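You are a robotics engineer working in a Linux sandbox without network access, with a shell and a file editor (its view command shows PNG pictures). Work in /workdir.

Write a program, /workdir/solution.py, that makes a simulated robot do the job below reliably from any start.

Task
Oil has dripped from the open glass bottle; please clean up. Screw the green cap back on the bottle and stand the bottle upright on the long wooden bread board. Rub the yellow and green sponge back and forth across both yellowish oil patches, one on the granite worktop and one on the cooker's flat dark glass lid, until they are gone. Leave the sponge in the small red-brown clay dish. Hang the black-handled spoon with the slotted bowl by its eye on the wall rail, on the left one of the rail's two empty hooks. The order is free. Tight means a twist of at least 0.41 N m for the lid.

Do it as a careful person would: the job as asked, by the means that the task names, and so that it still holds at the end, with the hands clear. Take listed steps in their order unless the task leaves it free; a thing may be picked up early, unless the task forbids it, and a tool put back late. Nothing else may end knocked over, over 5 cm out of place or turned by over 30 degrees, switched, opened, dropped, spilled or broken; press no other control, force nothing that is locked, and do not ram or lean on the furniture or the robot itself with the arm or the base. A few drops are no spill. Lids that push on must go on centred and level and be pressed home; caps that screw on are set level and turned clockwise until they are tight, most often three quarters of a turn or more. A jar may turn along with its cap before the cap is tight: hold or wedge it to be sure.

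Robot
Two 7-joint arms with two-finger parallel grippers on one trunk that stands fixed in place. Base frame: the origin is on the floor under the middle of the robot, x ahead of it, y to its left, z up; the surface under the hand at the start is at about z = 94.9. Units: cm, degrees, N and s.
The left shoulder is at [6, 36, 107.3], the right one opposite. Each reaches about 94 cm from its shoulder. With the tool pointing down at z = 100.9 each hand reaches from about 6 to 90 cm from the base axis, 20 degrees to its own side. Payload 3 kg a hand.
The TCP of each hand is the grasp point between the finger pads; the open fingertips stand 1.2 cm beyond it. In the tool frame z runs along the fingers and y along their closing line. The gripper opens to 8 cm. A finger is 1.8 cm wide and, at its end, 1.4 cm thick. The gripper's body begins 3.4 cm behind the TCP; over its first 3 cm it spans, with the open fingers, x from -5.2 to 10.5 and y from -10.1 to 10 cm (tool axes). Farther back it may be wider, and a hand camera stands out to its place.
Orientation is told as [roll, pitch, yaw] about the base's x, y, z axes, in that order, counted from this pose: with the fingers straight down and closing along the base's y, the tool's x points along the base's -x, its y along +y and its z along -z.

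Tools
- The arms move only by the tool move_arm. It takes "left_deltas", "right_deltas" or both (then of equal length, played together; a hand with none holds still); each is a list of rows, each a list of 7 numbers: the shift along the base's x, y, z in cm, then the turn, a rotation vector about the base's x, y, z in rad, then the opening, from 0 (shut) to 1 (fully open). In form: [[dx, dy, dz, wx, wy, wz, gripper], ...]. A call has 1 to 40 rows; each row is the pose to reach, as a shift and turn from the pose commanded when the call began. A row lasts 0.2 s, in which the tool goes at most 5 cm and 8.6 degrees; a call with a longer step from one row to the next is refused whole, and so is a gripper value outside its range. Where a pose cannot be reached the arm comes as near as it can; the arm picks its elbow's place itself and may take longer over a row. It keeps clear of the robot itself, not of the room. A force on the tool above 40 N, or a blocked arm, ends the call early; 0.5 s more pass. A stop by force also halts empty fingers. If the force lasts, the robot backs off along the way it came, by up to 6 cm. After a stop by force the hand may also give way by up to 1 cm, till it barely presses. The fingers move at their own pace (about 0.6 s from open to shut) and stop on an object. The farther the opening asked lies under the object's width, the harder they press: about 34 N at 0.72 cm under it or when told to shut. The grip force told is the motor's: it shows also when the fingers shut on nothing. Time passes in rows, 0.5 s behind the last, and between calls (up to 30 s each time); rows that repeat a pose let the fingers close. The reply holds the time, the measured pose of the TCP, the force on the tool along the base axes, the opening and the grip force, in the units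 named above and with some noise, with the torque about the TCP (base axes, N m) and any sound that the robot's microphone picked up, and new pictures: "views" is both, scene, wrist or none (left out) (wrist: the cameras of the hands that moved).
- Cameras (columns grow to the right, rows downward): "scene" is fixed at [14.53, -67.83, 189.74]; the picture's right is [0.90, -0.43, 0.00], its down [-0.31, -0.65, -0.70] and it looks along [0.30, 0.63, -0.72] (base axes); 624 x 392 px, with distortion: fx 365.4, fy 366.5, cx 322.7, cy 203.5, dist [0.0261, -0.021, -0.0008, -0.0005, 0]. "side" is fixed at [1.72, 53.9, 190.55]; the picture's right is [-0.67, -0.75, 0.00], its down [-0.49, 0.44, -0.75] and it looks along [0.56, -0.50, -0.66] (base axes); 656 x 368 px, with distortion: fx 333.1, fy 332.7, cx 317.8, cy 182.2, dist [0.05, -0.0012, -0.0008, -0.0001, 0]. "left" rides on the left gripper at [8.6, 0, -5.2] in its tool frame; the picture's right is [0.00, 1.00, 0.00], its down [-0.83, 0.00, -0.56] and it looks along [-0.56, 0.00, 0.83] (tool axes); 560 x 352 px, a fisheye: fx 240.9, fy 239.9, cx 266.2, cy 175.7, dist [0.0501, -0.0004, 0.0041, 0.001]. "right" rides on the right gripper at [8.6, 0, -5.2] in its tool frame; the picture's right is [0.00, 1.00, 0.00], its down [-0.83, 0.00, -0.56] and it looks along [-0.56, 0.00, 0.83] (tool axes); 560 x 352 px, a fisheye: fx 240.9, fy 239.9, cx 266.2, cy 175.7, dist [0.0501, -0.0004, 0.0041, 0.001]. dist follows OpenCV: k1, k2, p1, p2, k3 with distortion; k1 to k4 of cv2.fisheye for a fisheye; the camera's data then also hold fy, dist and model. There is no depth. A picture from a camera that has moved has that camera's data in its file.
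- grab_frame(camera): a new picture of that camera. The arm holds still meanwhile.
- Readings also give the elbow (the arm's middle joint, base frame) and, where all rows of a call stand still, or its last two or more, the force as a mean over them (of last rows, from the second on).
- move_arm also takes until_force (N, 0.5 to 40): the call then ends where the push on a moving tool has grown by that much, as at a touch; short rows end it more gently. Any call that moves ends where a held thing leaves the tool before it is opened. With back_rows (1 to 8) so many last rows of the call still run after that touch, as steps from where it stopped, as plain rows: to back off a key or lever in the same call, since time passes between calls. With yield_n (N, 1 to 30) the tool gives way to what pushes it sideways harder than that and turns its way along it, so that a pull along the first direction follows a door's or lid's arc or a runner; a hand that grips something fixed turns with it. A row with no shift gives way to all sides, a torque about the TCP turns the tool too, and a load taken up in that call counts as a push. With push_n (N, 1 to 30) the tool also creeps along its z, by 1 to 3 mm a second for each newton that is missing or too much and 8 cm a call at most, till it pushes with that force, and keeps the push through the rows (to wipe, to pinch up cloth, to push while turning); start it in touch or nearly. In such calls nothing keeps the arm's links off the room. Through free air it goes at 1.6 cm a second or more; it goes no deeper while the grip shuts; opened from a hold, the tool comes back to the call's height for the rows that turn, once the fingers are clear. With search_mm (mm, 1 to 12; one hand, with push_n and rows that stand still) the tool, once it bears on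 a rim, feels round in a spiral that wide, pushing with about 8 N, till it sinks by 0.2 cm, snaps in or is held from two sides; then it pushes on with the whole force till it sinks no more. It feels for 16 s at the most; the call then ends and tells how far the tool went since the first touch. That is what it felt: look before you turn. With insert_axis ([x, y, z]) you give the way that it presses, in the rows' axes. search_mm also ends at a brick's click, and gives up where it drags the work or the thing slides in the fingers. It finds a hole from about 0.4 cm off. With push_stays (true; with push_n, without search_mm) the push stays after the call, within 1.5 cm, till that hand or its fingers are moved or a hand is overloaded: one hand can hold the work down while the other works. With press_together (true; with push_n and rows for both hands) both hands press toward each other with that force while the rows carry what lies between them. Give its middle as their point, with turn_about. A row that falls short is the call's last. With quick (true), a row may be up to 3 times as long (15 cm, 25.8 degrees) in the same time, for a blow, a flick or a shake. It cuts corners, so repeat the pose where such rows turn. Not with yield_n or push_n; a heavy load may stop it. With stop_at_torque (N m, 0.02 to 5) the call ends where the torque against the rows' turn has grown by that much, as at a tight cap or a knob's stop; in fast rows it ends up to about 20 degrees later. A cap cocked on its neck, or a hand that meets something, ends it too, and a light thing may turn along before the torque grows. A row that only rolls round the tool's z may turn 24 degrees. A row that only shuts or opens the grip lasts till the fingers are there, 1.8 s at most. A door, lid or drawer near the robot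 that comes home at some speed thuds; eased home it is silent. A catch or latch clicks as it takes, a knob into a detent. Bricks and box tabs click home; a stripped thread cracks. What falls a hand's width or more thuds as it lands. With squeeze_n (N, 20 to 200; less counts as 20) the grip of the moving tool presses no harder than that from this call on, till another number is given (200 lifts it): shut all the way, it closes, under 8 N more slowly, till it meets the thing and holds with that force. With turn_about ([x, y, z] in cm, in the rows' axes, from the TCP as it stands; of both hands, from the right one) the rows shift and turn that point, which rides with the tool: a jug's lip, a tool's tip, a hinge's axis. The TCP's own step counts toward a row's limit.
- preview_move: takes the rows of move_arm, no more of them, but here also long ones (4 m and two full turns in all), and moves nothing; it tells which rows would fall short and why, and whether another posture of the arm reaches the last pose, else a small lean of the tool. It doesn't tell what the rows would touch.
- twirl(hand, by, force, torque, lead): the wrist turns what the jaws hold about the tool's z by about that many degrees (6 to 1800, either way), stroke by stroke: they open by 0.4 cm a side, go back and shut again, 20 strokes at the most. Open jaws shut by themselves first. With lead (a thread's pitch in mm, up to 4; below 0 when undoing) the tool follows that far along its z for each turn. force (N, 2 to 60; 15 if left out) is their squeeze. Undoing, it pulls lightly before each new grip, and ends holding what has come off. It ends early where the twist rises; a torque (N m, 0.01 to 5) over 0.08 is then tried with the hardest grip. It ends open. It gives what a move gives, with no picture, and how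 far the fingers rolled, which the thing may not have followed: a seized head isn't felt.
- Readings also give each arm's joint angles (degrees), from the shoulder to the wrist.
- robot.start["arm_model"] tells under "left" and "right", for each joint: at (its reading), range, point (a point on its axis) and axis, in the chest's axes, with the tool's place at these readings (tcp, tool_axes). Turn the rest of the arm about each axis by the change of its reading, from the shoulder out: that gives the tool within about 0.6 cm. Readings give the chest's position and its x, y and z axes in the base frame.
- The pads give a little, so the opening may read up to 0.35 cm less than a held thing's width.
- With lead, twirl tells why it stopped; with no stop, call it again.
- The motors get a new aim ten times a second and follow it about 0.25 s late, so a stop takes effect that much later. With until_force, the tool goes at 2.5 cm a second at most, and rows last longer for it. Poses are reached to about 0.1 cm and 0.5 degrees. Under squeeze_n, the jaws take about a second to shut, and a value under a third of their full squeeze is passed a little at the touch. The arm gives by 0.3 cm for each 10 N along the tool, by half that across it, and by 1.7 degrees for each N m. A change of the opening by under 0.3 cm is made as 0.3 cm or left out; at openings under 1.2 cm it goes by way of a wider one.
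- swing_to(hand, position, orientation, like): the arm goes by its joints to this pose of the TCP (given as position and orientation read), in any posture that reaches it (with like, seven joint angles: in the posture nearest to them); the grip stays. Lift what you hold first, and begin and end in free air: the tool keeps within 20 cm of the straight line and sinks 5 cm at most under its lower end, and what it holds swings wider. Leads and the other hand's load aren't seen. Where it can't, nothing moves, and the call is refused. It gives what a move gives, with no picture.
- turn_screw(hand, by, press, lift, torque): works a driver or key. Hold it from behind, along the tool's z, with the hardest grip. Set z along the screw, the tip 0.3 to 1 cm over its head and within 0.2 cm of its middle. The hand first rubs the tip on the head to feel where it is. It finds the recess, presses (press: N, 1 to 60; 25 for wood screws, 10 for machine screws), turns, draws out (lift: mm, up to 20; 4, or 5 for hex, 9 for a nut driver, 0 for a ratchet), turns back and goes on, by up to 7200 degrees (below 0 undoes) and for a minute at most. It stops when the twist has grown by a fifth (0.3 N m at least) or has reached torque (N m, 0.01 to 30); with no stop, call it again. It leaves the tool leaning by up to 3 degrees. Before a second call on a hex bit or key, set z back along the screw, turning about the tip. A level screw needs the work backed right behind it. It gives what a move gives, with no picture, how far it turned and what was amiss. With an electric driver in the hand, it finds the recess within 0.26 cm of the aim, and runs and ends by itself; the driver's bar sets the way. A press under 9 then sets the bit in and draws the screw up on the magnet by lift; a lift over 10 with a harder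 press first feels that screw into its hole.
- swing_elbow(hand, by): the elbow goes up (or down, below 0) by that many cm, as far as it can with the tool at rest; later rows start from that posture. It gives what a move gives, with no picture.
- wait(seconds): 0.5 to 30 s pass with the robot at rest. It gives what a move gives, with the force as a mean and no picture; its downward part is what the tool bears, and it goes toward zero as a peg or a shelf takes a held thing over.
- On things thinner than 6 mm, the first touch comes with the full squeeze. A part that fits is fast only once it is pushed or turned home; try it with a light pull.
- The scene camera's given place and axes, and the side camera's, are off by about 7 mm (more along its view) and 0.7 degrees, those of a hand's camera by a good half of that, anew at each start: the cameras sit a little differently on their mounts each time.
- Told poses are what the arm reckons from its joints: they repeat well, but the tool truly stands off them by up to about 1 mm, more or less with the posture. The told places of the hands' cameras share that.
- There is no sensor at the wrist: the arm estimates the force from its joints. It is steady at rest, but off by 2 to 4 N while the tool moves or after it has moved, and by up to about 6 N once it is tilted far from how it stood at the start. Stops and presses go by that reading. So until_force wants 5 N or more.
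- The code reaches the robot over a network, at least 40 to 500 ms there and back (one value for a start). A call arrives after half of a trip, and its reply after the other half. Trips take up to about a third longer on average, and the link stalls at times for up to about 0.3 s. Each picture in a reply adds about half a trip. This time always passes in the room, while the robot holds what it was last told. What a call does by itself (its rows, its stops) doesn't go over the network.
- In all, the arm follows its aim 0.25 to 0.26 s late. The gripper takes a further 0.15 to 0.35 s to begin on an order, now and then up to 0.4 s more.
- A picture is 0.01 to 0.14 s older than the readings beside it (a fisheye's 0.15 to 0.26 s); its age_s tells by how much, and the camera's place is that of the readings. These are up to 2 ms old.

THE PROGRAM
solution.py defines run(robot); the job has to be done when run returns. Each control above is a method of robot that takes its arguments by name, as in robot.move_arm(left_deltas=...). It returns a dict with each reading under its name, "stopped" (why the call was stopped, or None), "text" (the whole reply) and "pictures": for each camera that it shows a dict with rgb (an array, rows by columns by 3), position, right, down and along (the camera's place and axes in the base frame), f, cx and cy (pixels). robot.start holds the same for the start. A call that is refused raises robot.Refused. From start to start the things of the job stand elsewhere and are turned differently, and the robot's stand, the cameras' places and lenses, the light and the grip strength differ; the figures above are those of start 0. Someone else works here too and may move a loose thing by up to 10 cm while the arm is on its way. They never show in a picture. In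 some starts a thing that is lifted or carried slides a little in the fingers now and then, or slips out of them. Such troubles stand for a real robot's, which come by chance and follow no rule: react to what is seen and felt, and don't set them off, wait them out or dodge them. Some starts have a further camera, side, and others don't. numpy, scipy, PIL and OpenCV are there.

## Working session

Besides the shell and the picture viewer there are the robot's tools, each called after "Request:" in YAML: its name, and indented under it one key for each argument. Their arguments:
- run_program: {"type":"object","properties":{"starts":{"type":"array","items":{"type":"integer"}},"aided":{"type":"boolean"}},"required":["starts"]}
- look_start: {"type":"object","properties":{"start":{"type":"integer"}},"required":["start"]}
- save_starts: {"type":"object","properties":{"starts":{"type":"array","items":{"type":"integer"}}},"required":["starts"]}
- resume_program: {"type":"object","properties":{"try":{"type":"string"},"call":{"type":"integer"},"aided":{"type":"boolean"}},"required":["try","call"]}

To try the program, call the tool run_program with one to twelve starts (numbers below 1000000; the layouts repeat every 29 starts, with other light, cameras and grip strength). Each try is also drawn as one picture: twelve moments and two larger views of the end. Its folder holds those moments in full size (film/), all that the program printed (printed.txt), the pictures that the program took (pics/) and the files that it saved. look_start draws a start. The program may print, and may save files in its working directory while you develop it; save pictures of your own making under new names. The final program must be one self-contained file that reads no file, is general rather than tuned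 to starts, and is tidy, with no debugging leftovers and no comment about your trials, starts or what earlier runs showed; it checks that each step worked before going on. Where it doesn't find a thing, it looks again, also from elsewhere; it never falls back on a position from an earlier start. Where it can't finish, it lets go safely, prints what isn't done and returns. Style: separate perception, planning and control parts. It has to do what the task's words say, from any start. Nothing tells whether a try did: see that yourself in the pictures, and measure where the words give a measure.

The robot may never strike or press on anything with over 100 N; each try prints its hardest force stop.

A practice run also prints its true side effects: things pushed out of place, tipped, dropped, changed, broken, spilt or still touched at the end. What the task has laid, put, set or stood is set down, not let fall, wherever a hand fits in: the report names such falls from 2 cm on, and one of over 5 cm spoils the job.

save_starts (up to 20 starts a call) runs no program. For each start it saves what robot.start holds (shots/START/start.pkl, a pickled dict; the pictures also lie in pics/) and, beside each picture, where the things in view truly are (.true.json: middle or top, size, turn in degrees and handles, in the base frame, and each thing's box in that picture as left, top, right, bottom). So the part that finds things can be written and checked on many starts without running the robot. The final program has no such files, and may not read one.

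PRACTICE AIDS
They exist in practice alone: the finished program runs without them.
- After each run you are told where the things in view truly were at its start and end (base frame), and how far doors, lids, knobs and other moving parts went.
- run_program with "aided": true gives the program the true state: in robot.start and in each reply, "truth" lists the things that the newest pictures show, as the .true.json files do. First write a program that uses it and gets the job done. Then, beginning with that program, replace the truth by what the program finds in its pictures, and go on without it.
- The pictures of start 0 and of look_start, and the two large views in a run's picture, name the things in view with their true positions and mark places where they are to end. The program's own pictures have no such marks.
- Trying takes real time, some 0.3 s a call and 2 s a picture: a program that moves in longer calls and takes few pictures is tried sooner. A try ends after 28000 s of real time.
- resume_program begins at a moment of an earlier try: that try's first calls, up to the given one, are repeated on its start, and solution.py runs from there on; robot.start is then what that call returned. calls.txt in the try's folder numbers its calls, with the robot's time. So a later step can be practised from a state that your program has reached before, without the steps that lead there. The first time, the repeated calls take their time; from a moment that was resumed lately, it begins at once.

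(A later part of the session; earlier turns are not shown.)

```bash
cd /workdir && cat src/d_rail.py src/e_held.py src/f_plan.py
```

```text
def rail_plane(view):
    """A point in the plane through the camera and the wall rail, a long dark bar along y."""
    sheet = Sheet([WALL_DISTANCE, 0, 0], EZ, EY, (130, 155), (-18, 22), 0.1)
    level = np.median(np.log(view.sample(sheet.points).mean(axis=-1) + 15), axis=1)
    level = ndimage.uniform_filter1d(level, int(2 * RAIL_RADIUS / sheet.step) | 1)
    apart = int(3 * RAIL_RADIUS / sheet.step)
    contrast = np.minimum(np.roll(level, apart), np.roll(level, -apart)) - level
    row = np.argmax(contrast[apart:-apart]) + apart
    if contrast[row] < 0.4:
        return None
    (offset,), _ = peak(-level[row - 4:row + 5])
    return sheet.place([row - 4 + offset, 0])


def rail_profile(view, point, x, ys):
    """Along the rail, were it this far ahead: its height, and how brightly the hooks' loops stand out on it."""
    z = view.position[2] + (point[2] - view.position[2]) * (x - view.position[0]) / (point[0] - view.position[0])
    strip = np.stack(np.broadcast_arrays(x, ys, z + np.array([[-0.2], [0.0], [0.2]])), axis=-1)
    level = np.log(view.sample(strip).mean(axis=(0, 2)) + 15)
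    bar = ndimage.grey_opening(level, int(1.4 / (ys[1] - ys[0])))
    dark = bar < np.median(bar[np.abs(ys) < 18]) + 0.75
    return z, (level - bar) * ndimage.binary_opening(dark, np.ones(len(ys) // 4))


def handle_edges(view, crook):
    """How strongly long upright edges, as of a hanging utensil, show under a hook."""
    strip = Sheet(crook, -EZ, EY, (3.0, 13.0), (-1.3, 1.3), 0.1)
    level = np.log(view.sample(strip.points).mean(axis=-1) + 15)
    across, along = np.diff(level, axis=1), np.diff(level, axis=0)[:, 8:-8]
    return np.abs(np.median(across, axis=0)).mean() / (np.abs(along).mean() + 0.005)


def find_hook(views):
    """The front of the rail at the left one of its two empty hooks."""
    planes = [(view, point) for view in views if (point := rail_plane(view)) is not None]
    if len({view.hand for view, _ in planes}) < 2:
        return None
    xs, ys = WALL_DISTANCE + np.arange(-15, 15, 0.25), np.arange(-45, 45, 0.05)

    def loops_at(x):
        heights, loops = zip(*(rail_profile(view, point, x, ys) for view, point in planes))
        return np.mean(heights), ndimage.gaussian_filter1d(np.mean(loops, axis=0), 3)

    (index,), _ = peak(np.array([(loops_at(x)[1] ** 2).sum() for x in xs]))
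    x = np.interp(index, np.arange(len(xs)), xs)
    z, loops = loops_at(x)
    found, _ = signal.find_peaks(loops, height=0.25 * loops.max(), distance=60)
    hooks = [np.array([x, ys[k], z]) for k in found]
    edges = np.array([np.median([handle_edges(view, hook + HOOK_CROOK) for view, _ in planes]) for hook in hooks])
    global DBG; DBG=(ys[found],loops[found],edges,[rail_profile(view, point, x, ys)[0] for view, point in planes],np.sort(loops[signal.find_peaks(loops,distance=60)[0]])[::-1][8:10])
    return hooks[np.argsort(edges)[:2].max()] if len(hooks) > 2 else None


def spoon_hangs(view, hook):
    """Whether the black handle shows straight under the hook."""
    strip = Sheet(hook + HOOK_CROOK, -EZ, EY, (3.5, 12.5), (-3.0, 3.0), 0.1)
    level = np.percentile(view.sample(strip.points).max(axis=-1), 75, axis=0)
    return level[15:-15].min() < 0.55 * np.percentile(level, 80)


# ======================================================================================
# Perception: things in the hand
# ======================================================================================

def cap_in_hand(view, tool, depth):
    """The middle of the held cap's lower rim in the tool's frame, if that lies `depth` beyond the TCP."""
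    values, quality = fit_outline(view, cap_colour(view.rgb, least_green=0.0),
                                  lambda v: cylinder(tool.place([*v, depth]), CAP_RADIUS, -CAP_HEIGHT, tool.axes),
                                  np.zeros(2), (0.2, 0.1))
    return np.array([*values, depth]) if quality > 0.4 else None


def eye_pattern(scale, step):
    """A filter for the edge directions on the eight-sided eye, as against those just inside and outside it."""
    span = np.arange(-int(2.2 / step), int(2.2 / step) + 1) * step / scale
    offset = span[:, None] + 1j * span
    normal = np.exp(1j * (np.floor(np.angle(offset) / (np.pi / 4)) + 0.5) * np.pi / 4)
    off_wire = np.abs((offset / normal).real - EYE_RADIUS) - EYE_WIRE / 2
    wire, beside = off_wire < 0, (off_wire >= 0) & (off_wire < 0.15)
    return (wire / wire.sum() - 0.7 * beside / beside.sum()) / normal ** 2


def eye_in_hand(view, tool, depth):
    """The middle of the held spoon's eye in the tool's frame, sought about `depth` beyond the TCP."""
    sheet = Sheet(tool.place([0, 0, depth]), tool.axes[:, 0], tool.axes[:, 1], (2.5, 9.3), (-2.2, 2.2), 0.025)
    level = sheet.blur(np.log(view.sample(sheet.points).mean(axis=-1) + 15), 0.02)
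    along, across = np.gradient(level)
    slope = (along + 1j * across) * ndimage.minimum_filter(view.frames(sheet.points), 7)
    directions = slope ** 2 / (np.abs(slope) ** 2 + 0.02 ** 2)
    scales = np.arange(0.76, 1.35, 0.02)
    matches = [peak(signal.fftconvolve(directions, eye_pattern(scale, sheet.step), "same").real) for scale in scales]
    (place, score), scale = max(zip(matches, scales), key=lambda match: match[0][1])
    eye = view.position + (sheet.place(place) - view.position) / scale
    global DBG; DBG=(score,scale)
    return (eye - tool.position) @ tool.axes if score > 0.27 else None


# ======================================================================================
# Planning: reach and clearance
# ======================================================================================

SHOULDER = {hand: np.array([6.0, 36.0 * SIDE[hand], 107.3]) for hand in HANDS}
WRIST_BACK, WRIST_ASIDE = 20.7, 8.8
LEAST_STRETCH, FULL_STRETCH = 25.5, 70.6  # from shoulder to wrist, with some play left in the elbow
TRAVEL_LEVEL = BOARD_TOP + BOTTLE_HEIGHT + 5.5
CABINET_UNDERSIDE, CABINET_BEARING, CABINET_DISTANCE = 152.0, 70.0, 63.0  # the wall cabinet on the left

# Each thing is made of upright prisms: offset along its length, half sizes, rounding, top over its middle.
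PRISMS = {
    "bottle": [(0, (0, 0), BOTTLE_RADIUS, 19.5), (0, (0, 0), CAP_RADIUS, BOTTLE_HEIGHT + 0.4)],
    "cap": [(0, (0, 0), CAP_RADIUS, CAP_HEIGHT / 2)],
    "sponge": [(0, np.divide(SPONGE_SIZE[:2], 2), 0, SPONGE_SIZE[2] / 2)],
    "dish": [(0, (0, 0), DISH_RADIUS + 1.2, 0.3)],
    "board": [(0, np.divide(BOARD_SIZE[:2], 2), 0, 0.3)],
    "oil": [(0, (0, 0), 2.5, 0.0)],
    "spoon": [(5.0, (13.0, 0.3), 0.8, 0.5), (HANDLE_TO_BOWL, (1.0, 0), BOWL_RADIUS, 0.9)],
}


@dataclass
class Hold:
    """How a thing is taken from above."""
    offset: tuple  # the TCP from the thing's middle: along its length and up
    opening: float
    widths: tuple  # the least and the most that the grip reads when it holds the thing
    squeeze: float
    hover: float


HOLDS = {
    "bottle": Hold((0.0, BOTTLE_HEIGHT - 1.7), FULL_OPENING, (2.2, 3.6), 200, 7.0),
    "cap": Hold((0.0, CAP_HEIGHT / 2), 5.2, (2.85, 3.5), 200, 7.0),
    "sponge": Hold((0.0, 0.9), FULL_OPENING, (1.0, 5.0), 20, 10.0),
    "spoon": Hold((-0.8, 0.6), 4.0, (1.2, 1.9), 200, 6.0),
}


def wrist_place(hand, pose):
    flange = pose.drawn_back(WRIST_BACK).position
    aside = (SHOULDER[hand] - flange) @ pose.axes * (1, 1, 0)
    return flange + WRIST_ASIDE * pose.axes @ unit(aside)


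def stretch(hand, pose):
    return distance(wrist_place(hand, pose), SHOULDER[hand])


def spare_reach(hand, pose):
    return min(FULL_STRETCH - stretch(hand, pose), stretch(hand, pose) - LEAST_STRETCH)


def fouls_cabinet(hand, pose):
    wrist = wrist_place(hand, pose)
    return wrist[2] > CABINET_UNDERSIDE - 10 and wrist @ heading(CABINET_BEARING) > CABINET_DISTANCE - 19


def within_reach(hand, pose):
    """The pose, drawn in towards the shoulder and out from under the wall cabinet as far as need be."""
    while stretch(hand, pose) > FULL_STRETCH:
        pose = pose.shifted(0.25 * unit(at_height(SHOULDER[hand] - pose.position, 0)))
    while fouls_cabinet(hand, pose):
        pose = pose.shifted(-0.25 * heading(CABINET_BEARING))
    return pose


def arm_balls(hand, pose, opening):
    """Balls that enclose fingers, hand, camera, wrist and forearm: a middle and a radius in each row."""
    local = [(8, 0, -6.6, 2.8), (4, 0, -9, 3), (0, 0, -12, 6), (0, 0, -18, 5.5), (0, 0, -24, 5.5)]
    local += [(x, y, -6.6, 3.2) for x in (-2, 0) for y in (-7, -3.5, 0, 3.5, 7)]
    for side in (1, -1):
        local += [(0, side * (opening / 2 + 0.7), 0.3, 1.0), (0, side * (opening / 2 + 2.0), -2.2, 1.5)]
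    local = np.array(local)
    wrist = wrist_place(hand, pose)
    forearm = [(*(wrist + along * unit(SHOULDER[hand] + 30 * EZ - wrist)), radius)
               for along, radius in ((0, 12), (10, 12), (22, 9))]
    return np.vstack([np.column_stack([pose.place(local[:, :3]), local[:, 3]]), forearm])


def footprint_balls(name, thing):
    """Balls that cover a thing where it would lie."""
    balls = []
    for offset, (half_length, half_width), rounding, _ in PRISMS[name]:
        for along in np.linspace(offset - half_length, offset + half_length, int(half_length) + 1):
            balls.append((*at_height(thing.centre + along * heading(thing.yaw), WORKTOP), half_width + rounding))
    return np.array(balls)


def outside(thing, half_sizes, points, offset=0.0):
    """How far points lie outside a level rectangle; below 0 inside it."""
    beyond = np.abs(((points - thing.centre) @ turn(EZ, thing.yaw))[..., :2] - (offset, 0)) - half_sizes
    return np.linalg.norm(np.maximum(beyond, 0), axis=-1) + np.minimum(beyond.max(axis=-1), 0)


def clearance(things, balls, but=()):
    """The least gap between the balls and the things."""
    gaps = [100.0]
    for name, thing in things.items():
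        for offset, half_sizes, rounding, top in PRISMS[name] if name not in but else ():
            aside = outside(thing, half_sizes, balls[:, :3], offset) - rounding
            over = balls[:, 2] - thing.centre[2] - top
            gap = np.where((aside > 0) & (over > 0), np.hypot(aside, over), np.maximum(aside, over))
            gaps.append((gap - balls[:, 3]).min())
    return min(gaps)


def along_path(poses, count=6):
    return [a.towards(b, share) for a, b in zip(poses, poses[1:]) for share in np.linspace(0, 1, count)]


def tool_yaw(hand, pose):
    """The yaw of a downward tool, counted within the turn that this hand's wrist allows."""
    middle = bearing(pose.position - SHOULDER[hand]) - 45 * SIDE[hand]
    return middle + wrap(bearing(pose.axes[:, 1]) - 90 - middle)


def route(things, hand, start, goal, but=()):
    """Poses that lead a downward tool to a goal: low where that is clear, else over the bottle's height."""
    halfway = (tool_yaw(hand, start) + tool_yaw(hand, goal)) / 2
    for level in (0, TRAVEL_LEVEL):
        level = min(max(level, start.position[2], goal.position[2]), TRAVEL_LEVEL)
        first, last = (within_reach(hand, pose.at_height(max(level, pose.position[2]))) for pose in (start, goal))
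        poses = [first, last, goal]
        if abs(halfway - tool_yaw(hand, start)) > 80:
            poses.insert(1, Pose((first.position + last.position) / 2, pointing_down(halfway)))
        balls = np.vstack([arm_balls(hand, pose, FULL_OPENING) for pose in along_path(poses[:-1], 12)])
        if clearance(things, balls, but) > 3.0:
            break
    return poses


# ======================================================================================
# Planning: the poses of the job
# ======================================================================================

def mirrored(x, y, z, pitch=0.0, yaw=0.0):
    """A pose of the left hand, and its mirror image for the right."""
    return {hand: Pose(np.array([x, SIDE[hand] * y, z], float), pointing_down(SIDE[hand] * yaw, pitch))
            for hand in HANDS}


READY = mirrored(40, 20, 127)
PARKED = {"left": mirrored(34, 42, 121)["left"], "right": mirrored(38, 57, 127)["right"]}
WORKTOP_VIEWS = [mirrored(48, 18, 127, 30), mirrored(45, 24, 127, 15, -75), READY, mirrored(48, 18, 127, 25, 75)]
FURTHER_WORKTOP_VIEWS = [mirrored(62, 16, 129, -8, -25), mirrored(64, 25, 129, -8), mirrored(36, 31, 127, 20), READY]
RAIL_VIEWS = [mirrored(48, 22, 139, -55), mirrored(52, 14, 139, -55)]
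FURTHER_RAIL_VIEWS = [mirrored(56, 18, 137, -55), mirrored(60, 14, 136, -60)]


def viewing_pose(hand, point):
    """A pose from which the camera looks down on a point ahead of it."""
    yaw = bearing(point - SHOULDER[hand])
    return Pose(point - 3 * heading(yaw) + 8 * EZ, pointing_down(yaw, -20))


def hold_pose(name, thing, yaw):
    along, up = HOLDS[name].offset
    return Pose(thing.centre + along * heading(thing.yaw) + up * EZ, pointing_down(yaw))


def plan_grasp(things, hand, name):
    """The grasp from above that keeps clear of the other things with the least turn of the wrist."""
    thing = things[name]
    natural = 0.8 * bearing(thing.centre - SHOULDER[hand])
    yaws = {"spoon": [thing.yaw], "sponge": [thing.yaw, thing.yaw + 180]}.get(name, np.arange(-90, 91, 15))

    def merit(pose):
        gap = clearance(things, arm_balls(hand, pose, HOLDS[name].opening), but=[name])
        return min(gap, 1.2) - abs(tool_yaw(hand, pose) - natural) / 200

    return max((hold_pose(name, thing, yaw) for yaw in yaws), key=merit)


def plan_rest(things, name, hands):
    """A free place on the granite for a held thing, where these hands reach it."""
    held = things[name]
    yaws = {"spoon": (0, 30, 60, 90), "sponge": (0, 90)}.get(name, (0,))

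    def merit(place):
        reach = min(spare_reach(hand, hold_pose(name, place, 0).raised(HOLDS[name].hover)) for hand in hands)
        room = clearance(things, footprint_balls(name, place), but=[name])
        arms = min(clearance(things, arm_balls(hand, hold_pose(name, place, place.yaw).raised(3), FULL_OPENING), [name])
                   for hand in hands)
        return min(reach, room, arms, 5.0) - distance(place.centre, held.centre) / 40 - abs(place.yaw) / 200

    z = WORKTOP + {"bottle": 0, "cap": CAP_HEIGHT / 2, "sponge": SPONGE_SIZE[2] / 2, "spoon": HANDLE_LEVEL - WORKTOP}[name]
    return max((Thing(np.array([x, y, z]), yaw) for x in range(39, 64, 3) for y in range(-21, 28, 3) for yaw in yaws),
               key=merit)


def carry_height(things, name, goal):
    """How far a thing must be lifted from the worktop to pass over what lies on its way."""
    start = things[name]
    places = [Thing(start.centre + share * (goal.centre - start.centre), start.yaw + share * wrap(goal.yaw - start.yaw))
              for share in np.linspace(0, 1, 30)]
    balls = np.vstack([footprint_balls(name, place) for place in places])
    tops = [thing.centre[2] + PRISMS[other][-1][3] for other, thing in things.items()
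            if other not in (name, "bottle") and clearance({other: thing}, balls) < 3.0]
    return max(tops + [BOARD_TOP]) - WORKTOP + 1.4


def board_places(board):
    """Places where the bottle stands well inside the board."""
    half_length, half_width = np.divide(BOARD_SIZE[:2], 2) - BOTTLE_RADIUS - 2.2
    return [Thing(at_height(board.centre + along * heading(board.yaw) + across * heading(board.yaw + 90), BOARD_TOP))
            for along in np.linspace(-half_length, half_length, 19) for across in np.linspace(-half_width, half_width, 7)]


def holder_path(bottle):
    """The left hand's way to a level grip round the bottle's body."""
    yaw = max(bearing(bottle.centre - SHOULDER["left"]) - 33, -80)
    grip = Pose(bottle.centre + 8.5 * EZ, pointing_level(yaw)).drawn_back(0.4)
    return [READY["left"].shifted(5 * EX + 4 * EY), grip.drawn_back(22).raised(12), grip.drawn_back(10), grip]


def capper_pose(bottle):
    return Pose(bottle.centre + (BOTTLE_HEIGHT + 4.0) * EZ, pointing_down())


def plan_capping_place(things):
    """Where on the board the left hand can hold the bottle and the right hand fetch and turn the cap."""
    board = things["board"]
    fetching = arm_balls("right", hold_pose("cap", things["cap"], 0), HOLDS["cap"].opening) if "cap" in things else None

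    def merit(place):
        room = clearance(things, footprint_balls("bottle", place), but=["bottle", "board"])
        if fetching is not None:
            room = min(room, clearance({"bottle": place}, fetching))
        inside = -outside(board, np.divide(BOARD_SIZE[:2], 2), place.centre) - BOTTLE_RADIUS
        reach = min(spare_reach("right", capper_pose(place)), spare_reach("left", holder_path(place)[-1]) - 2)
        return min(room, inside, reach) + 0.02 * (inside + reach)

    return max(board_places(board), key=merit)


def hanging_path(hand, hook):
    """The way on which the hand turns the spoon upright and brings its eye before the hook."""
    side, z = SIDE[hand], (hook + HOOK_TIP)[2] - HANDLE_TO_EYE - HOLDS["spoon"].offset[0]
    halfway = turn(unit(EX - EZ), 90 * side) @ DOWN
    steps = [((-37, 22), DOWN), ((-26, 14), halfway), ((-14, 6), pointing_level(0)), ((-6, 0), pointing_level(0))]
    return [Pose(at_height(hook + (x, side * y, 0), z - 2 * (axes is DOWN)), axes) for (x, y), axes in steps]


def lifting_path(hand, grasp, goal):
    """The way on which the hand draws the spoon out from under the hanging utensils and lifts it."""
    clear = grasp.raised(4.0).shifted(min(goal.position[0] - grasp.position[0], 0) * EX)
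    return [grasp.raised(3.0), clear, within_reach(hand, clear.at_height(goal.position[2]))]


def hanging_reach(hand, hook):
    return spare_reach(hand, hanging_path(hand, hook)[-1].shifted((5.3, 0, -1.7))) - 1.0


def plan_hanger(things, hook):
    """The hand that hangs the spoon: one that reaches the hook, and the spoon too if it can."""
    def merit(hand):
        fetching = spare_reach(hand, hold_pose("spoon", things["spoon"], 0))
        return hanging_reach(hand, hook) > 0, min(fetching, hanging_reach(hand, hook))

    return max(HANDS, key=merit)


def plan_final_place(things, hook):
    """Where on the board the capped bottle is out of the way of the work that follows."""
    balls = [arm_balls("right", PARKED["right"], FULL_OPENING)]
    if "sponge" in things:
        balls += [arm_balls("right", hold_pose("sponge", things["sponge"], yaw), FULL_OPENING) for yaw in (-60, 0, 60)]
    if "spoon" in things and hook is not None:
        hand = plan_hanger(things, hook)
        balls.append(arm_balls(hand, hold_pose("spoon", things["spoon"], things["spoon"].yaw), FULL_OPENING))
        path = hanging_path(hand, hook)
        for pose in along_path(path + [path[-1].shifted((6, 0, -2))]):
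            spoon = pose.place([(-along, 0, 0) for along in (10, 15, 20, 23)])
            balls += [arm_balls(hand, pose, FULL_OPENING), np.column_stack([spoon, np.full(4, BOWL_RADIUS)])]
    balls, bottle = np.vstack(balls), things["bottle"]
    deepest = max(things["board"].centre[0] + 1, bottle.centre[0])

    def merit(place):
        way = np.vstack([footprint_balls("bottle", Thing(centre)) for centre in np.linspace(bottle.centre, place.centre, 12)])
        room = min(clearance({"bottle": place}, balls), 3 * clearance(things, way, but=["bottle", "board"]))
        return min(room, 3 * spare_reach("left", holder_path(place)[-1]), 7.0) - distance(place.centre, bottle.centre) / 30

    return max([bottle] + [place for place in board_places(things["board"]) if place.centre[0] <= deepest], key=merit)


def threading_pose(eye, depth, place):
    """The tool's pose with which the spoon hangs straight down and its eye is at this place."""
    tilt = np.degrees(np.arctan2(eye[2] - depth, eye[0]))
    axes = pointing_level(0) @ turn(EY, tilt)
    return Pose(place - axes @ eye, axes)


def plan_sponge_place(things):
    return Thing(at_height(things["dish"].centre, DISH_FLOOR + SPONGE_SIZE[2] / 2))


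def rubbing_path(patch, start):
    """Strokes from side to side over the whole patch. They widen, to take up what earlier ones have pushed aside."""
    low, high = patch.min(axis=0), patch.max(axis=0)
    middle = (low[0] + high[0]) / 2
    places = []
    for count, lane in enumerate((0.0, 0.0, 1.5, -1.5, -2.0, 2.0, 0.0)):
        beyond = 0.75 * count - 1.5
        places += [(middle + lane, low[1] - beyond), (middle + lane, high[1] + beyond)]
    return [Pose(at_height(xy, start.position[2]), start.axes) for xy in places + [start.position]]
```

```bash
cd /workdir && cat src/g_rig.py; cat dev/wrap.py
```

```text
# ======================================================================================
# Control: the arms
# ======================================================================================

ROW_TIME, ROW_TURN = 0.2, 8.0
MOST_ROWS, MOST_TURN = 40, 175.0  # in one call


def eased_shares(length):
    """Shares of a way that is `length` full rows long, with a gentle start and end."""
    for count in itertools.count(1):
        steps = np.minimum(np.minimum(np.arange(count) + 1, count - np.arange(count)), 3) / 3
        if steps.sum() >= length:
            return np.cumsum(steps) / steps.sum()


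def rows_between(start, goal, speed):
    turning = np.degrees(np.linalg.norm(rotation_between(start.axes, goal.axes)))
    length = max(distance(start.position, goal.position) / (speed * ROW_TIME), turning / ROW_TURN)
    return [start.towards(goal, share) for share in eased_shares(length)] if length > 0.002 else []


class Rig:
    """The robot, commanded in poses."""

    def __init__(self, robot):
        self.robot = robot
        self.reading = robot.start
        self.opening = {hand: FULL_OPENING for hand in HANDS}
        self.mount = {hand: np.zeros(6) for hand in HANDS}
        self.balance = {hand: np.ones(3) for hand in HANDS}

    def call(self, control, **arguments):
        try:
            self.reading = getattr(self.robot, control)(**arguments)
        except self.robot.Refused as refusal:
            raise Trouble(f"the robot refused to move: {refusal}") from None
        return self.reading

    def pose(self, hand):
        turned = Rotation.from_euler("xyz", self.reading[f"{hand}_orientation"], degrees=True).as_matrix()
        return Pose(np.array(self.reading[f"{hand}_position"], float), turned @ DOWN)

    def width(self, hand):
        return self.reading[f"{hand}_grip_width"]

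    def rows(self, hand, track):
        """As many rows as fit into one call, for a track that begins where the hand is."""
        rows = []
        for pose in track[1:MOST_ROWS + 1]:
            rotation = rotation_between(track[0].axes, pose.axes)
            if np.linalg.norm(rotation) > np.radians(MOST_TURN):
                break
            rows.append(np.hstack([pose.position - track[0].position, rotation, self.opening[hand] / FULL_OPENING]).tolist())
        return rows

    def play(self, tracks, **options):
        """Lead hands through equally many poses, a row each; the reason if that was stopped."""
        tracks = {hand: [self.pose(hand)] + track for hand, track in tracks.items()}
        while True:
            rows = {hand: self.rows(hand, track) for hand, track in tracks.items()}
            count = min(map(len, rows.values()))
            if count == 0:
                return None
            stopped = self.call("move_arm", **{f"{hand}_deltas": rows[hand][:count] for hand in rows}, **options)["stopped"]
            if stopped:
                return stopped
            tracks = {hand: track[count:] for hand, track in tracks.items()}

    def move(self, hand, *poses, speed=22.0, **options):
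        legs = zip((self.pose(hand),) + poses, poses)
        stopped = self.play({hand: [row for start, goal in legs for row in rows_between(start, goal, speed)]}, **options)
        if stopped or distance(self.pose(hand).position, poses[-1].position) > 2.0:
            raise Trouble(f"the {hand} arm didn't get where it was sent: {stopped or 'it fell short'}")

    def move_both(self, goals):
        tracks = {hand: rows_between(self.pose(hand), goal, 22.0) for hand, goal in goals.items()}
        count = max(map(len, tracks.values()))
        stopped = self.play({hand: track + [goals[hand]] * (count - len(track)) for hand, track in tracks.items()})
        if stopped:
            raise Trouble(f"the arms didn't get where they were sent: {stopped}")

    def feel(self, hand, goal, speed, force=6.0):
        """Go slowly towards a pose; whether a touch ended that."""
        start = self.pose(hand)
        count = min(int(distance(start.position, goal.position) / (speed * ROW_TIME)) + 1, MOST_ROWS)
        return bool(self.play({hand: [start.towards(goal, (n + 1) / count) for n in range(count)]}, until_force=force))

    def grip(self, hand, opening, squeeze=200):
        self.opening[hand] = opening
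        self.play({hand: [self.pose(hand)] * 2}, squeeze_n=squeeze)

    def look(self, *hands):
        """What these hands' cameras see once the arms are at rest."""
        self.play({hand: [self.pose(hand)] for hand in hands}, views="wrist")
        return [View(hand, self.reading["pictures"][hand], self.mount[hand], self.balance[hand]) for hand in hands]

    def calibrate(self, views):
        self.mount = calibrate_mounts(views)
        self.balance = {hand: calibrate_balance([view for view in views if view.hand == hand]) for hand in HANDS}
        for view in views:
            view.rgb *= self.balance[view.hand]




# ---- development logging ----
import traceback as _tb, time as _time
np.set_printoptions(precision=2, suppress=True, linewidth=250)
def _log(*a):
    with open('log.txt', 'a') as f: print(*a, file=f)
class _Proxy:
    def __init__(s, r): s.r = r; s.start = r.start; s.Refused = r.Refused; s.n = 0; s.T = {}; s.truth(r.start)
    def truth(s, r):
        for t in r.get('truth') or []:
            if not any(k in t['name'] for k in ('bottle', 'sponge', 'dish', 'board', 'slotted', 'lid')) or 'rail' in t['name']: continue
            c = np.array(list(t.get('centre', t.get('top'))) + [t.get('tilt', 0) / 10, t.get('yaw', 0) / 30])
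            if t['name'] not in s.T or np.abs(c - s.T[t['name']]).max() > 0.15:
                s.T[t['name']] = c; _log('      T', t['name'].split()[-1], c[:3], 'tilt', t.get('tilt'), 'yaw', t.get('yaw'))
    def __getattr__(s, name):
        def f(**k):
            w = '/'.join(x.name for x in _tb.extract_stack() if x.name in dir(Job) + dir(Rig) and x.name not in ('do', 'attempt', 'play', 'call'))
            s.n += 1
            try: r = getattr(s.r, name)(**k)
            except Exception as e: _log(s.n, w, 'REFUSED', e); raise
            hs = [h for h in HANDS if h + '_deltas' in k or k.get('hand') == h]
            for h in hs:
                _log(s.n, 't%.1f' % r['time'], w, h[0].upper(), r[h + '_position'], r[h + '_orientation'], 'F', r[h + '_force'], 'M', r[h + '_ft_torque'], 'w', r[h + '_grip_width'], r[h + '_grasp_force'], 'q', np.round(r[h + '_joint angles']).astype(int), r['stopped'] or '', r.get('fingers rolled', ''))
            if 'search_mm' in k or name == 'twirl' or 'sound' in r['text'] or 'heard' in r['text']: _log('   >>', ' | '.join(l for l in r['text'].split('\n') if not l.startswith(('left_', 'right_', 'chest', 'time'))))
            s.truth(r)
            return r
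        return f
def _spy(name):
    g = globals()[name]
    def f(*a, **k):
        globals()['DBG'] = None; t = _time.process_time(); r = g(*a, **k); o = r
        if name == 'find_patch' and r is not None: o = (r.mean(0), np.ptp(r, axis=0))
        if isinstance(r, Thing): o = (r.centre, round(float(r.yaw), 1))
        d = globals()['DBG']
        if d is not None and name == 'find_patch': d = d[1]
        _log('    =', name, str(o).replace('array', ''), '' if d is None else str(d).replace('array', '').replace('np.float64', ''), '%.1fs' % (_time.process_time() - t)); return r
    globals()[name] = f
for _n in [n for n in list(globals()) if n.startswith(('find_', 'calibrate_', 'plan_')) and n != 'plan_grasp'] + ['oil_left', 'spoon_hangs', 'cap_in_hand', 'eye_in_hand']: _spy(_n)
_run = run
_print = print
def print(*a, **k):
    _print(*a, **k)
    if 'file' not in k: _log('!!', *a)
def run(robot):
    try:
        j = Job(_Proxy(robot)); print(j.do())
        j.park('left')
        for p in j.patches.values():
            j.go('right', Pose(p.mean(0) + (0, 3, 14), DOWN)); j.rig.look('right')
    except Exception: _log(_tb.format_exc()); raise
```

```bash
cd /workdir && cat src/h_job.py
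```

```text
# ======================================================================================
# Control: the job
# ======================================================================================

ATTEMPTS = 5
CAP_TORQUES = (0.6, 0.55, 0.5)  # N m; the later ones serve if a grip slips under the first
OPENING_IN_DISH = 7.4
THINGS = ("board", "dish", "bottle", "cap", "sponge", "spoon")
SURFACES = {"granite": False, "cooker lid": True}


class Job:
    """The steps of the job. Each starts from what was last seen and raises Trouble if it fails."""

    def __init__(self, robot):
        self.rig = Rig(robot)
        self.calibrated = False
        self.things = {}
        self.held = {}
        self.hook = None
        self.patches = {}
        self.wiped = set()
        self.cap_state = "off"

    # ---------------------------------------------------------------------------- looking

    def views_from(self, stations):
        views = []
        for station in stations:
            self.rig.move_both(station)
            views += self.rig.look(*HANDS)
        return views

    def support_under(self, place):
        """The level of what bears a thing at this place."""
        board, dish = self.things.get("board"), self.things.get("dish")
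        if board and outside(board, np.divide(BOARD_SIZE[:2], 2), place) < 0:
            return BOARD_TOP
        return DISH_FLOOR if dish and distance(place[:2], dish.centre[:2]) < DISH_RADIUS else WORKTOP

    def find(self, name, views):
        known = self.things.get(name)
        if name == "spoon":
            return find_spoon(views, known if len(views) == 1 else None)
        if name not in ("bottle", "sponge"):
            return {"board": find_board, "dish": find_dish, "cap": find_cap}[name](views)
        finder = find_sponge if name == "sponge" else find_bottle if self.cap_state == "off" else find_capped_bottle
        level = self.support_under(known.centre) if known else WORKTOP
        thing = finder(views, level)
        if thing and self.support_under(thing.centre) != level:
            return finder(views, self.support_under(thing.centre))
        return thing

    def survey(self, names, surfaces=()):
        """Find things and oil patches from above; what is missing is sought from further places."""
        names, surfaces, views = list(names), list(surfaces), []
        self.rig.move_both(READY)
        for stations in (WORKTOP_VIEWS, FURTHER_WORKTOP_VIEWS):
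            views += self.views_from(stations)
            if not self.calibrated:
                self.rig.calibrate(views)
                self.calibrated = True
            found = {name: self.find(name, views) for name in names}
            self.things.update({name: thing for name, thing in found.items() if thing})
            names = [name for name in names if not found[name]]
            found = {surface: find_patch(views, SURFACES[surface]) for surface in surfaces}
            self.patches.update({surface: patch for surface, patch in found.items() if patch is not None})
            surfaces = [surface for surface in surfaces if found[surface] is None]
            if not names and not surfaces:
                break
        if "granite" in self.patches:
            self.things["oil"] = Thing(self.patches["granite"].mean(axis=0))
        self.rig.move_both(READY)
        return views

    def survey_rail(self):
        views = []
        for stations in (RAIL_VIEWS, FURTHER_RAIL_VIEWS):
            views += self.views_from(stations)
            self.hook = find_hook(views)
            if self.hook is not None:
                break
        self.rig.move_both(READY)

    def known(self, name):
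        if name not in self.things:
            raise Trouble(f"the {name} wasn't found")
        return self.things[name]

    def look_again(self, hand, name):
        """Find a thing anew with one camera; whether it is still where it was thought to be."""
        before, thing = self.known(name), self.find(name, self.rig.look(hand))
        if thing is None:
            raise Trouble(f"the {name} isn't where it was")
        self.things[name] = thing
        turned = name in ("sponge", "spoon") and abs(wrap(thing.yaw - before.yaw, 180)) > 8
        return distance(thing.centre, before.centre) < 1.2 and not turned

    # --------------------------------------------------------------------------- handling

    def go(self, hand, goal):
        """Take a downward hand to a pose in free air."""
        self.rig.move(hand, *route(self.things, hand, self.rig.pose(hand), within_reach(hand, goal), self.held.values()))

    def park(self, hand):
        if distance(self.rig.pose(hand).position, PARKED[hand].position) > 2.0:
            self.go(hand, PARKED[hand])

    def holds(self, hand):
        least, most = HOLDS[self.held[hand]].widths
        return least < self.rig.width(hand) < most

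    def check_hold(self, hand):
        if not self.holds(hand):
            raise Trouble(f"the {self.held[hand]} isn't in the {hand} hand as it should be")

    def opening_for(self, name):
        return OPENING_IN_DISH if self.support_under(self.known(name).centre) == DISH_FLOOR else HOLDS[name].opening

    def hover_over(self, hand, name):
        """Bring the open hand over a thing, following it till a close look shows it in place."""
        self.rig.opening[hand] = self.opening_for(name)
        self.park(OTHER[hand])
        for _ in range(4):
            self.go(hand, plan_grasp(self.things, hand, name).raised(HOLDS[name].hover))
            if self.look_again(hand, name):
                break

    def take(self, hand, name):
        self.hover_over(hand, name)
        grasp = plan_grasp(self.things, hand, name)
        if spare_reach(hand, grasp) < -0.6:
            raise Trouble(f"the {name} is out of the {hand} hand's reach")
        self.rig.move(hand, grasp.raised(3.0), speed=10.0)
        self.rig.feel(hand, grasp, 2.5, force=9.0)
        if distance(self.rig.pose(hand).position, grasp.position) > 0.8:
            raise Trouble(f"the fingers met something on their way round the {name}")
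        self.held[hand] = name
        self.rig.grip(hand, 0.0, HOLDS[name].squeeze)
        self.check_hold(hand)

    def carry(self, hand, place):
        """Take the held thing, low, to above a place; the tool's pose with which it would rest there."""
        name, tool = self.held[hand], self.rig.pose(hand)
        goal = hold_pose(name, place, place.yaw)
        level = goal.position[2] - self.support_under(place.centre) + WORKTOP + carry_height(self.things, name, place)
        above_goal = within_reach(hand, goal.at_height(level))
        self.rig.move(hand, *route(self.things, hand, tool, above_goal, set(PRISMS) - {"bottle"} | {name}), speed=14.0)
        self.things[name] = place
        self.check_hold(hand)
        return goal

    def put_down(self, hand, goal):
        """Lower the held thing till it is borne, let go and rise."""
        name = self.held[hand]
        self.rig.move(hand, goal.raised(1.4), speed=10.0)
        if not self.rig.feel(hand, goal.raised(-1.0), 1.0):
            raise Trouble(f"nothing bears the {name}")
        self.check_hold(hand)
        if name == "bottle":
            self.rig.grip(hand, self.rig.width(hand) + 1.0)
        in_dish = self.support_under(goal.position) == DISH_FLOOR
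        self.rig.grip(hand, OPENING_IN_DISH if in_dish else HOLDS[name].opening)
        del self.held[hand]
        self.rig.move(hand, goal.raised(3.0), within_reach(hand, goal.raised(HOLDS[name].hover)), speed=12.0)

    def lay_aside(self, hand, hands):
        self.put_down(hand, self.carry(hand, plan_rest(self.things, self.held[hand], hands)))

    def fetch(self, hand, name):
        """Take a thing; if it lies too far off, the other hand brings it nearer first."""
        if spare_reach(hand, hold_pose(name, self.known(name), 0).raised(3.0 * (name == "bottle"))) < 0:
            self.take(OTHER[hand], name)
            self.lay_aside(OTHER[hand], HANDS)
        self.take(hand, name)

    def carry_onto(self, hand, support, plan):
        """Carry the held thing to its planned place on the board or the dish, wherever that now stands."""
        for _ in range(3):
            goal = self.carry(hand, plan(self.things))
            before = self.things[support]
            seen = find_past_load(*self.rig.look(hand), support, before)
            if seen is None:
                break
            if distance(seen.centre, before.centre) < 1.3:
                return goal
            self.things[support] = seen
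        raise Trouble(f"the {support} isn't where it was")

    def let_go(self, hand):
        """Set down what the hand holds, open it and take it out of the way."""
        if hand in self.held and self.holds(hand):
            with suppress(Trouble):
                self.lay_aside(hand, [hand])
        if hand in self.held and self.rig.width(hand) > 0.3:
            for _ in range(3):
                if self.rig.feel(hand, self.rig.pose(hand).at_height(WORKTOP + FINGERTIP), 2.5):
                    break
        self.held.pop(hand, None)
        if self.rig.opening[hand] == 0.0:
            self.rig.grip(hand, min(self.rig.width(hand) + 4.5, FULL_OPENING))
        self.go(hand, PARKED[hand])

    # ------------------------------------------------------------------------- the bottle

    def stand_bottle_on_board(self):
        self.known("board")
        self.fetch("right", "bottle")
        self.put_down("right", self.carry_onto("right", "board", plan_capping_place))
        if not self.look_again("right", "bottle"):
            raise Trouble("the bottle doesn't stand where it was set down")

    @contextmanager
    def bottle_held(self):
        """The left hand grips the bottle's body, while the right hand watches from above."""
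        try:
            self.go("left", holder_path(self.things["bottle"])[0])
            self.rig.opening["left"] = FULL_OPENING
            self.rig.move("left", *holder_path(self.things["bottle"])[1:3])
            if not self.look_again("right", "bottle"):
                raise Trouble("the bottle has moved")
            grip = holder_path(self.things["bottle"])[-1]
            self.rig.move("left", grip.drawn_back(5.0), speed=12.0)
            if self.rig.feel("left", grip, 2.5, force=9.0):
                raise Trouble("the fingers met the bottle on their way round it")
            self.rig.grip("left", 0.0)
            if abs(self.rig.width("left") - 2 * BOTTLE_RADIUS) > 0.6:
                raise Trouble("the left hand missed the bottle")
            yield
        finally:
            tool = self.rig.pose("left")
            if self.rig.opening["left"] == 0.0:
                self.rig.grip("left", FULL_OPENING)
            self.rig.move("left", tool.drawn_back(8.0), speed=10.0)
            self.rig.move("left", tool.drawn_back(20.0).at_height(BOARD_TOP + 20.5), holder_path(self.things["bottle"])[0])

    def set_cap_on(self, depth, gripped):
        """Centre the held cap on the bottle's mouth and lower it onto the thread."""
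        (view,), tool = self.rig.look("right"), self.rig.pose("right")
        bottle, rim = self.find("bottle", [view]), cap_in_hand(view, tool, depth)
        if bottle is None or rim is None or distance(rim, gripped) > 0.35:
            raise Trouble("the cap has slid in the fingers")
        self.things["bottle"] = bottle
        on_mouth = Pose(bottle.centre + BOTTLE_HEIGHT * EZ - DOWN @ rim, DOWN)
        self.rig.move("right", on_mouth.raised(0.6), speed=5.0)
        self.rig.feel("right", on_mouth.raised(-1.6), 0.7)
        if self.rig.pose("right").position[2] > on_mouth.position[2] - 0.45:
            self.rig.play({"right": [self.rig.pose("right")] * 2}, push_n=8, search_mm=5)
        self.check_hold("right")
        if not 0.45 < on_mouth.position[2] - self.rig.pose("right").position[2] < 1.5:
            raise Trouble("the cap didn't go onto the bottle's mouth")
        del self.held["right"], self.things["cap"]
        self.cap_state = "on"

    def tighten_cap(self):
        for torque in CAP_TORQUES:
            stopped = self.rig.call("twirl", hand="right", by=720, force=30, torque=torque, lead=3)["stopped"]
            self.rig.opening["right"] = HOLDS["cap"].opening
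            if stopped and "rose to the torque" in stopped:
                self.cap_state = "tight"
                return
        raise Trouble("the cap didn't get tight")

    def shift_bottle(self):
        """With the left hand's grip, stand the bottle where it is out of the way."""
        place = plan_final_place(self.things, self.hook)
        if distance(place.centre, self.things["bottle"].centre) > 1.0:
            goal = holder_path(place)[-1]
            self.rig.move("left", self.rig.pose("left").raised(1.0), goal.raised(1.0), speed=10.0)
            self.things["bottle"] = place
            self.rig.feel("left", goal.raised(-0.4), 0.7)

    def cap_bottle(self):
        if self.cap_state == "off":
            self.known("cap")
            if distance(self.known("bottle").centre, plan_capping_place(self.things).centre) > 3.0:
                self.stand_bottle_on_board()
            self.fetch("right", "cap")
            (view,), tool = self.rig.look("right"), self.rig.pose("right")
            depth = tool.position[2] - self.things["cap"].centre[2] + CAP_HEIGHT / 2
            gripped = cap_in_hand(view, tool, depth)
            if gripped is None or abs(gripped[0]) > 0.6:
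                raise Trouble("the cap isn't in the middle of the fingers")
        self.go("right", capper_pose(self.things["bottle"]))
        self.look_again("right", "bottle")
        with self.bottle_held():
            try:
                if self.cap_state == "off":
                    self.set_cap_on(depth, gripped)
                elif self.cap_state == "on":
                    self.look_again("right", "bottle")
                    self.rig.move("right", capper_pose(self.things["bottle"]).raised(-3.5), speed=4.0)
                if self.cap_state == "on":
                    self.tighten_cap()
            finally:
                self.rig.move("right", self.rig.pose("right").at_height(capper_pose(self.things["bottle"]).position[2]), speed=8.0)
            self.park("right")
            self.shift_bottle()
        self.park("left")
        self.go("right", viewing_pose("right", self.things["bottle"].centre + BOTTLE_HEIGHT * EZ))
        self.look_again("right", "bottle")

    # ------------------------------------------------------------------------- the sponge

    def rub(self, patch):
        place = Thing(at_height(patch.mean(axis=0), WORKTOP + SPONGE_SIZE[2] / 2))
        goal = self.carry("right", place)
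        self.rig.move("right", goal.raised(1.0), speed=10.0)
        if not self.rig.feel("right", goal.raised(-1.3), 2.0):
            raise Trouble("the sponge didn't meet the surface")
        self.check_hold("right")
        self.rig.move("right", *rubbing_path(patch, self.rig.pose("right")), speed=15.0, push_n=7)
        self.things["sponge"] = Thing(at_height(self.rig.pose("right").position, place.centre[2]))
        self.check_hold("right")

    def wipe_patches(self):
        oily = [surface for surface in reversed(SURFACES) if surface in self.patches and surface not in self.wiped]
        if oily:
            self.fetch("right", "sponge")
            for surface in oily:
                self.rub(self.patches[surface])
            self.lay_aside("right", HANDS)
            self.go("right", READY["right"])
            views = self.survey(["dish", "sponge"])
            self.wiped.update(name for name in oily if oil_left(views, self.patches[name], SURFACES[name]) < 0.6)
        for surface in SURFACES:
            if surface not in self.wiped:
                raise Trouble(f"the oil on the {surface} " + ("isn't gone" if surface in self.patches else "wasn't found"))

    def sponge_is_stowed(self):
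        off = self.known("sponge").centre - plan_sponge_place(self.things).centre
        return np.linalg.norm(off) < 2.0 and abs(off[2]) < 0.5

    def stow_sponge(self):
        self.known("dish")
        if self.sponge_is_stowed():
            self.hover_over("left", "sponge")
        if not self.sponge_is_stowed():
            self.fetch("left", "sponge")
            self.put_down("left", self.carry_onto("left", "dish", plan_sponge_place))
            self.look_again("left", "sponge")
        if not self.sponge_is_stowed():
            raise Trouble("the sponge doesn't lie flat in the dish")

    # -------------------------------------------------------------------------- the spoon

    def thread_eye(self, hand, depth):
        """Pass the eye over the hook's tip and lower it into the crook; whether the hook bears it."""
        (view,), tool = self.rig.look(hand), self.rig.pose(hand)
        eye = eye_in_hand(view, tool, depth)
        if eye is None or abs(eye[2] - depth) > 1.3:
            raise Trouble("the spoon has turned in the fingers")
        tip, crook = self.hook + HOOK_TIP, self.hook + HOOK_CROOK
        before, over_tip, over_crook, under_crook = (
            threading_pose(eye, depth, place) for place in (tip - 1.5 * EX, tip + 0.3 * EX, crook + 0.3 * EZ, crook - 1.4 * EZ))
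        self.rig.move(hand, before, speed=5.0)
        if not self.rig.feel(hand, over_tip, 1.5, force=8.0) and not self.rig.feel(hand, over_crook, 1.5, force=8.0):
            if self.rig.feel(hand, under_crook, 0.6):
                self.check_hold(hand)
                return True
            self.rig.move(hand, over_crook, over_tip, speed=2.0)
        self.rig.move(hand, before, tool, speed=3.0)
        return False

    def hang_spoon(self):
        if self.hook is None:
            self.survey_rail()
        if self.hook is None:
            raise Trouble("the hook wasn't found")
        self.known("spoon")
        hand = plan_hanger(self.things, self.hook)
        path = hanging_path(hand, self.hook)
        self.fetch(hand, "spoon")
        depth = self.rig.pose(hand).position[2] - self.things["spoon"].centre[2]
        self.rig.move(hand, *lifting_path(hand, self.rig.pose(hand), path[0]), speed=14.0)
        self.check_hold(hand)
        self.go(hand, path[0])
        try:
            self.rig.move(hand, *path[1:])
            if not any(self.thread_eye(hand, depth) for _ in range(2)):
                raise Trouble("the spoon's eye didn't go over the hook")
            self.rig.grip(hand, HOLDS["spoon"].opening)
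            del self.held[hand]
            self.rig.move(hand, self.rig.pose(hand).drawn_back(4.0), path[-1].drawn_back(6.0), speed=8.0)
            if not any(spoon_hangs(*self.rig.look(hand), self.hook) for _ in range(4)):
                raise Trouble("the spoon doesn't hang on its hook")
        finally:
            here = self.rig.pose(hand).position
            self.rig.move(hand, *[pose for pose in path[:0:-1] if pose.position[0] < here[0]], path[0])

    # -------------------------------------------------------------------------- the whole

    def attempt(self, step, names):
        """Do a step; after trouble, let go, look round and try again. The last trouble if it stays undone."""
        trouble = None
        for _ in range(ATTEMPTS):
            try:
                if trouble:
                    self.survey([name for name in names if name != "cap" or self.cap_state == "off"],
                                SURFACES.keys() - self.patches.keys())
                step()
                return None
            except Trouble as error:
                trouble = error
                print(f"Trouble: {trouble}.")
                for hand in sorted(HANDS, key=self.held.__contains__):
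                    with suppress(Trouble):
                        self.let_go(hand)
        return trouble

    def look_round(self):
        self.rig.move_both(mirrored(32, 22, 138))
        self.survey(THINGS, SURFACES)
        self.survey_rail()

    def do(self):
        """Do the whole job; a list of what isn't done."""
        self.attempt(self.look_round, [])
        steps = [("the bottle isn't capped and on the board", self.cap_bottle, ["board", "dish", "bottle", "cap", "sponge"]),
                 ("the oil isn't wiped up", self.wipe_patches, ["dish", "sponge"]),
                 ("the sponge isn't in the dish", self.stow_sponge, ["dish", "sponge"]),
                 ("the spoon isn't on its hook", self.hang_spoon, ["dish", "spoon"])]
        troubles = [(failure, self.attempt(step, names)) for failure, step, names in steps]
        return [f"{failure} ({trouble})" for failure, trouble in troubles if trouble]


def run(robot):
    undone = Job(robot).do()
    print("Not done: " + "; ".join(undone) + "." if undone else "The job is done.")
```

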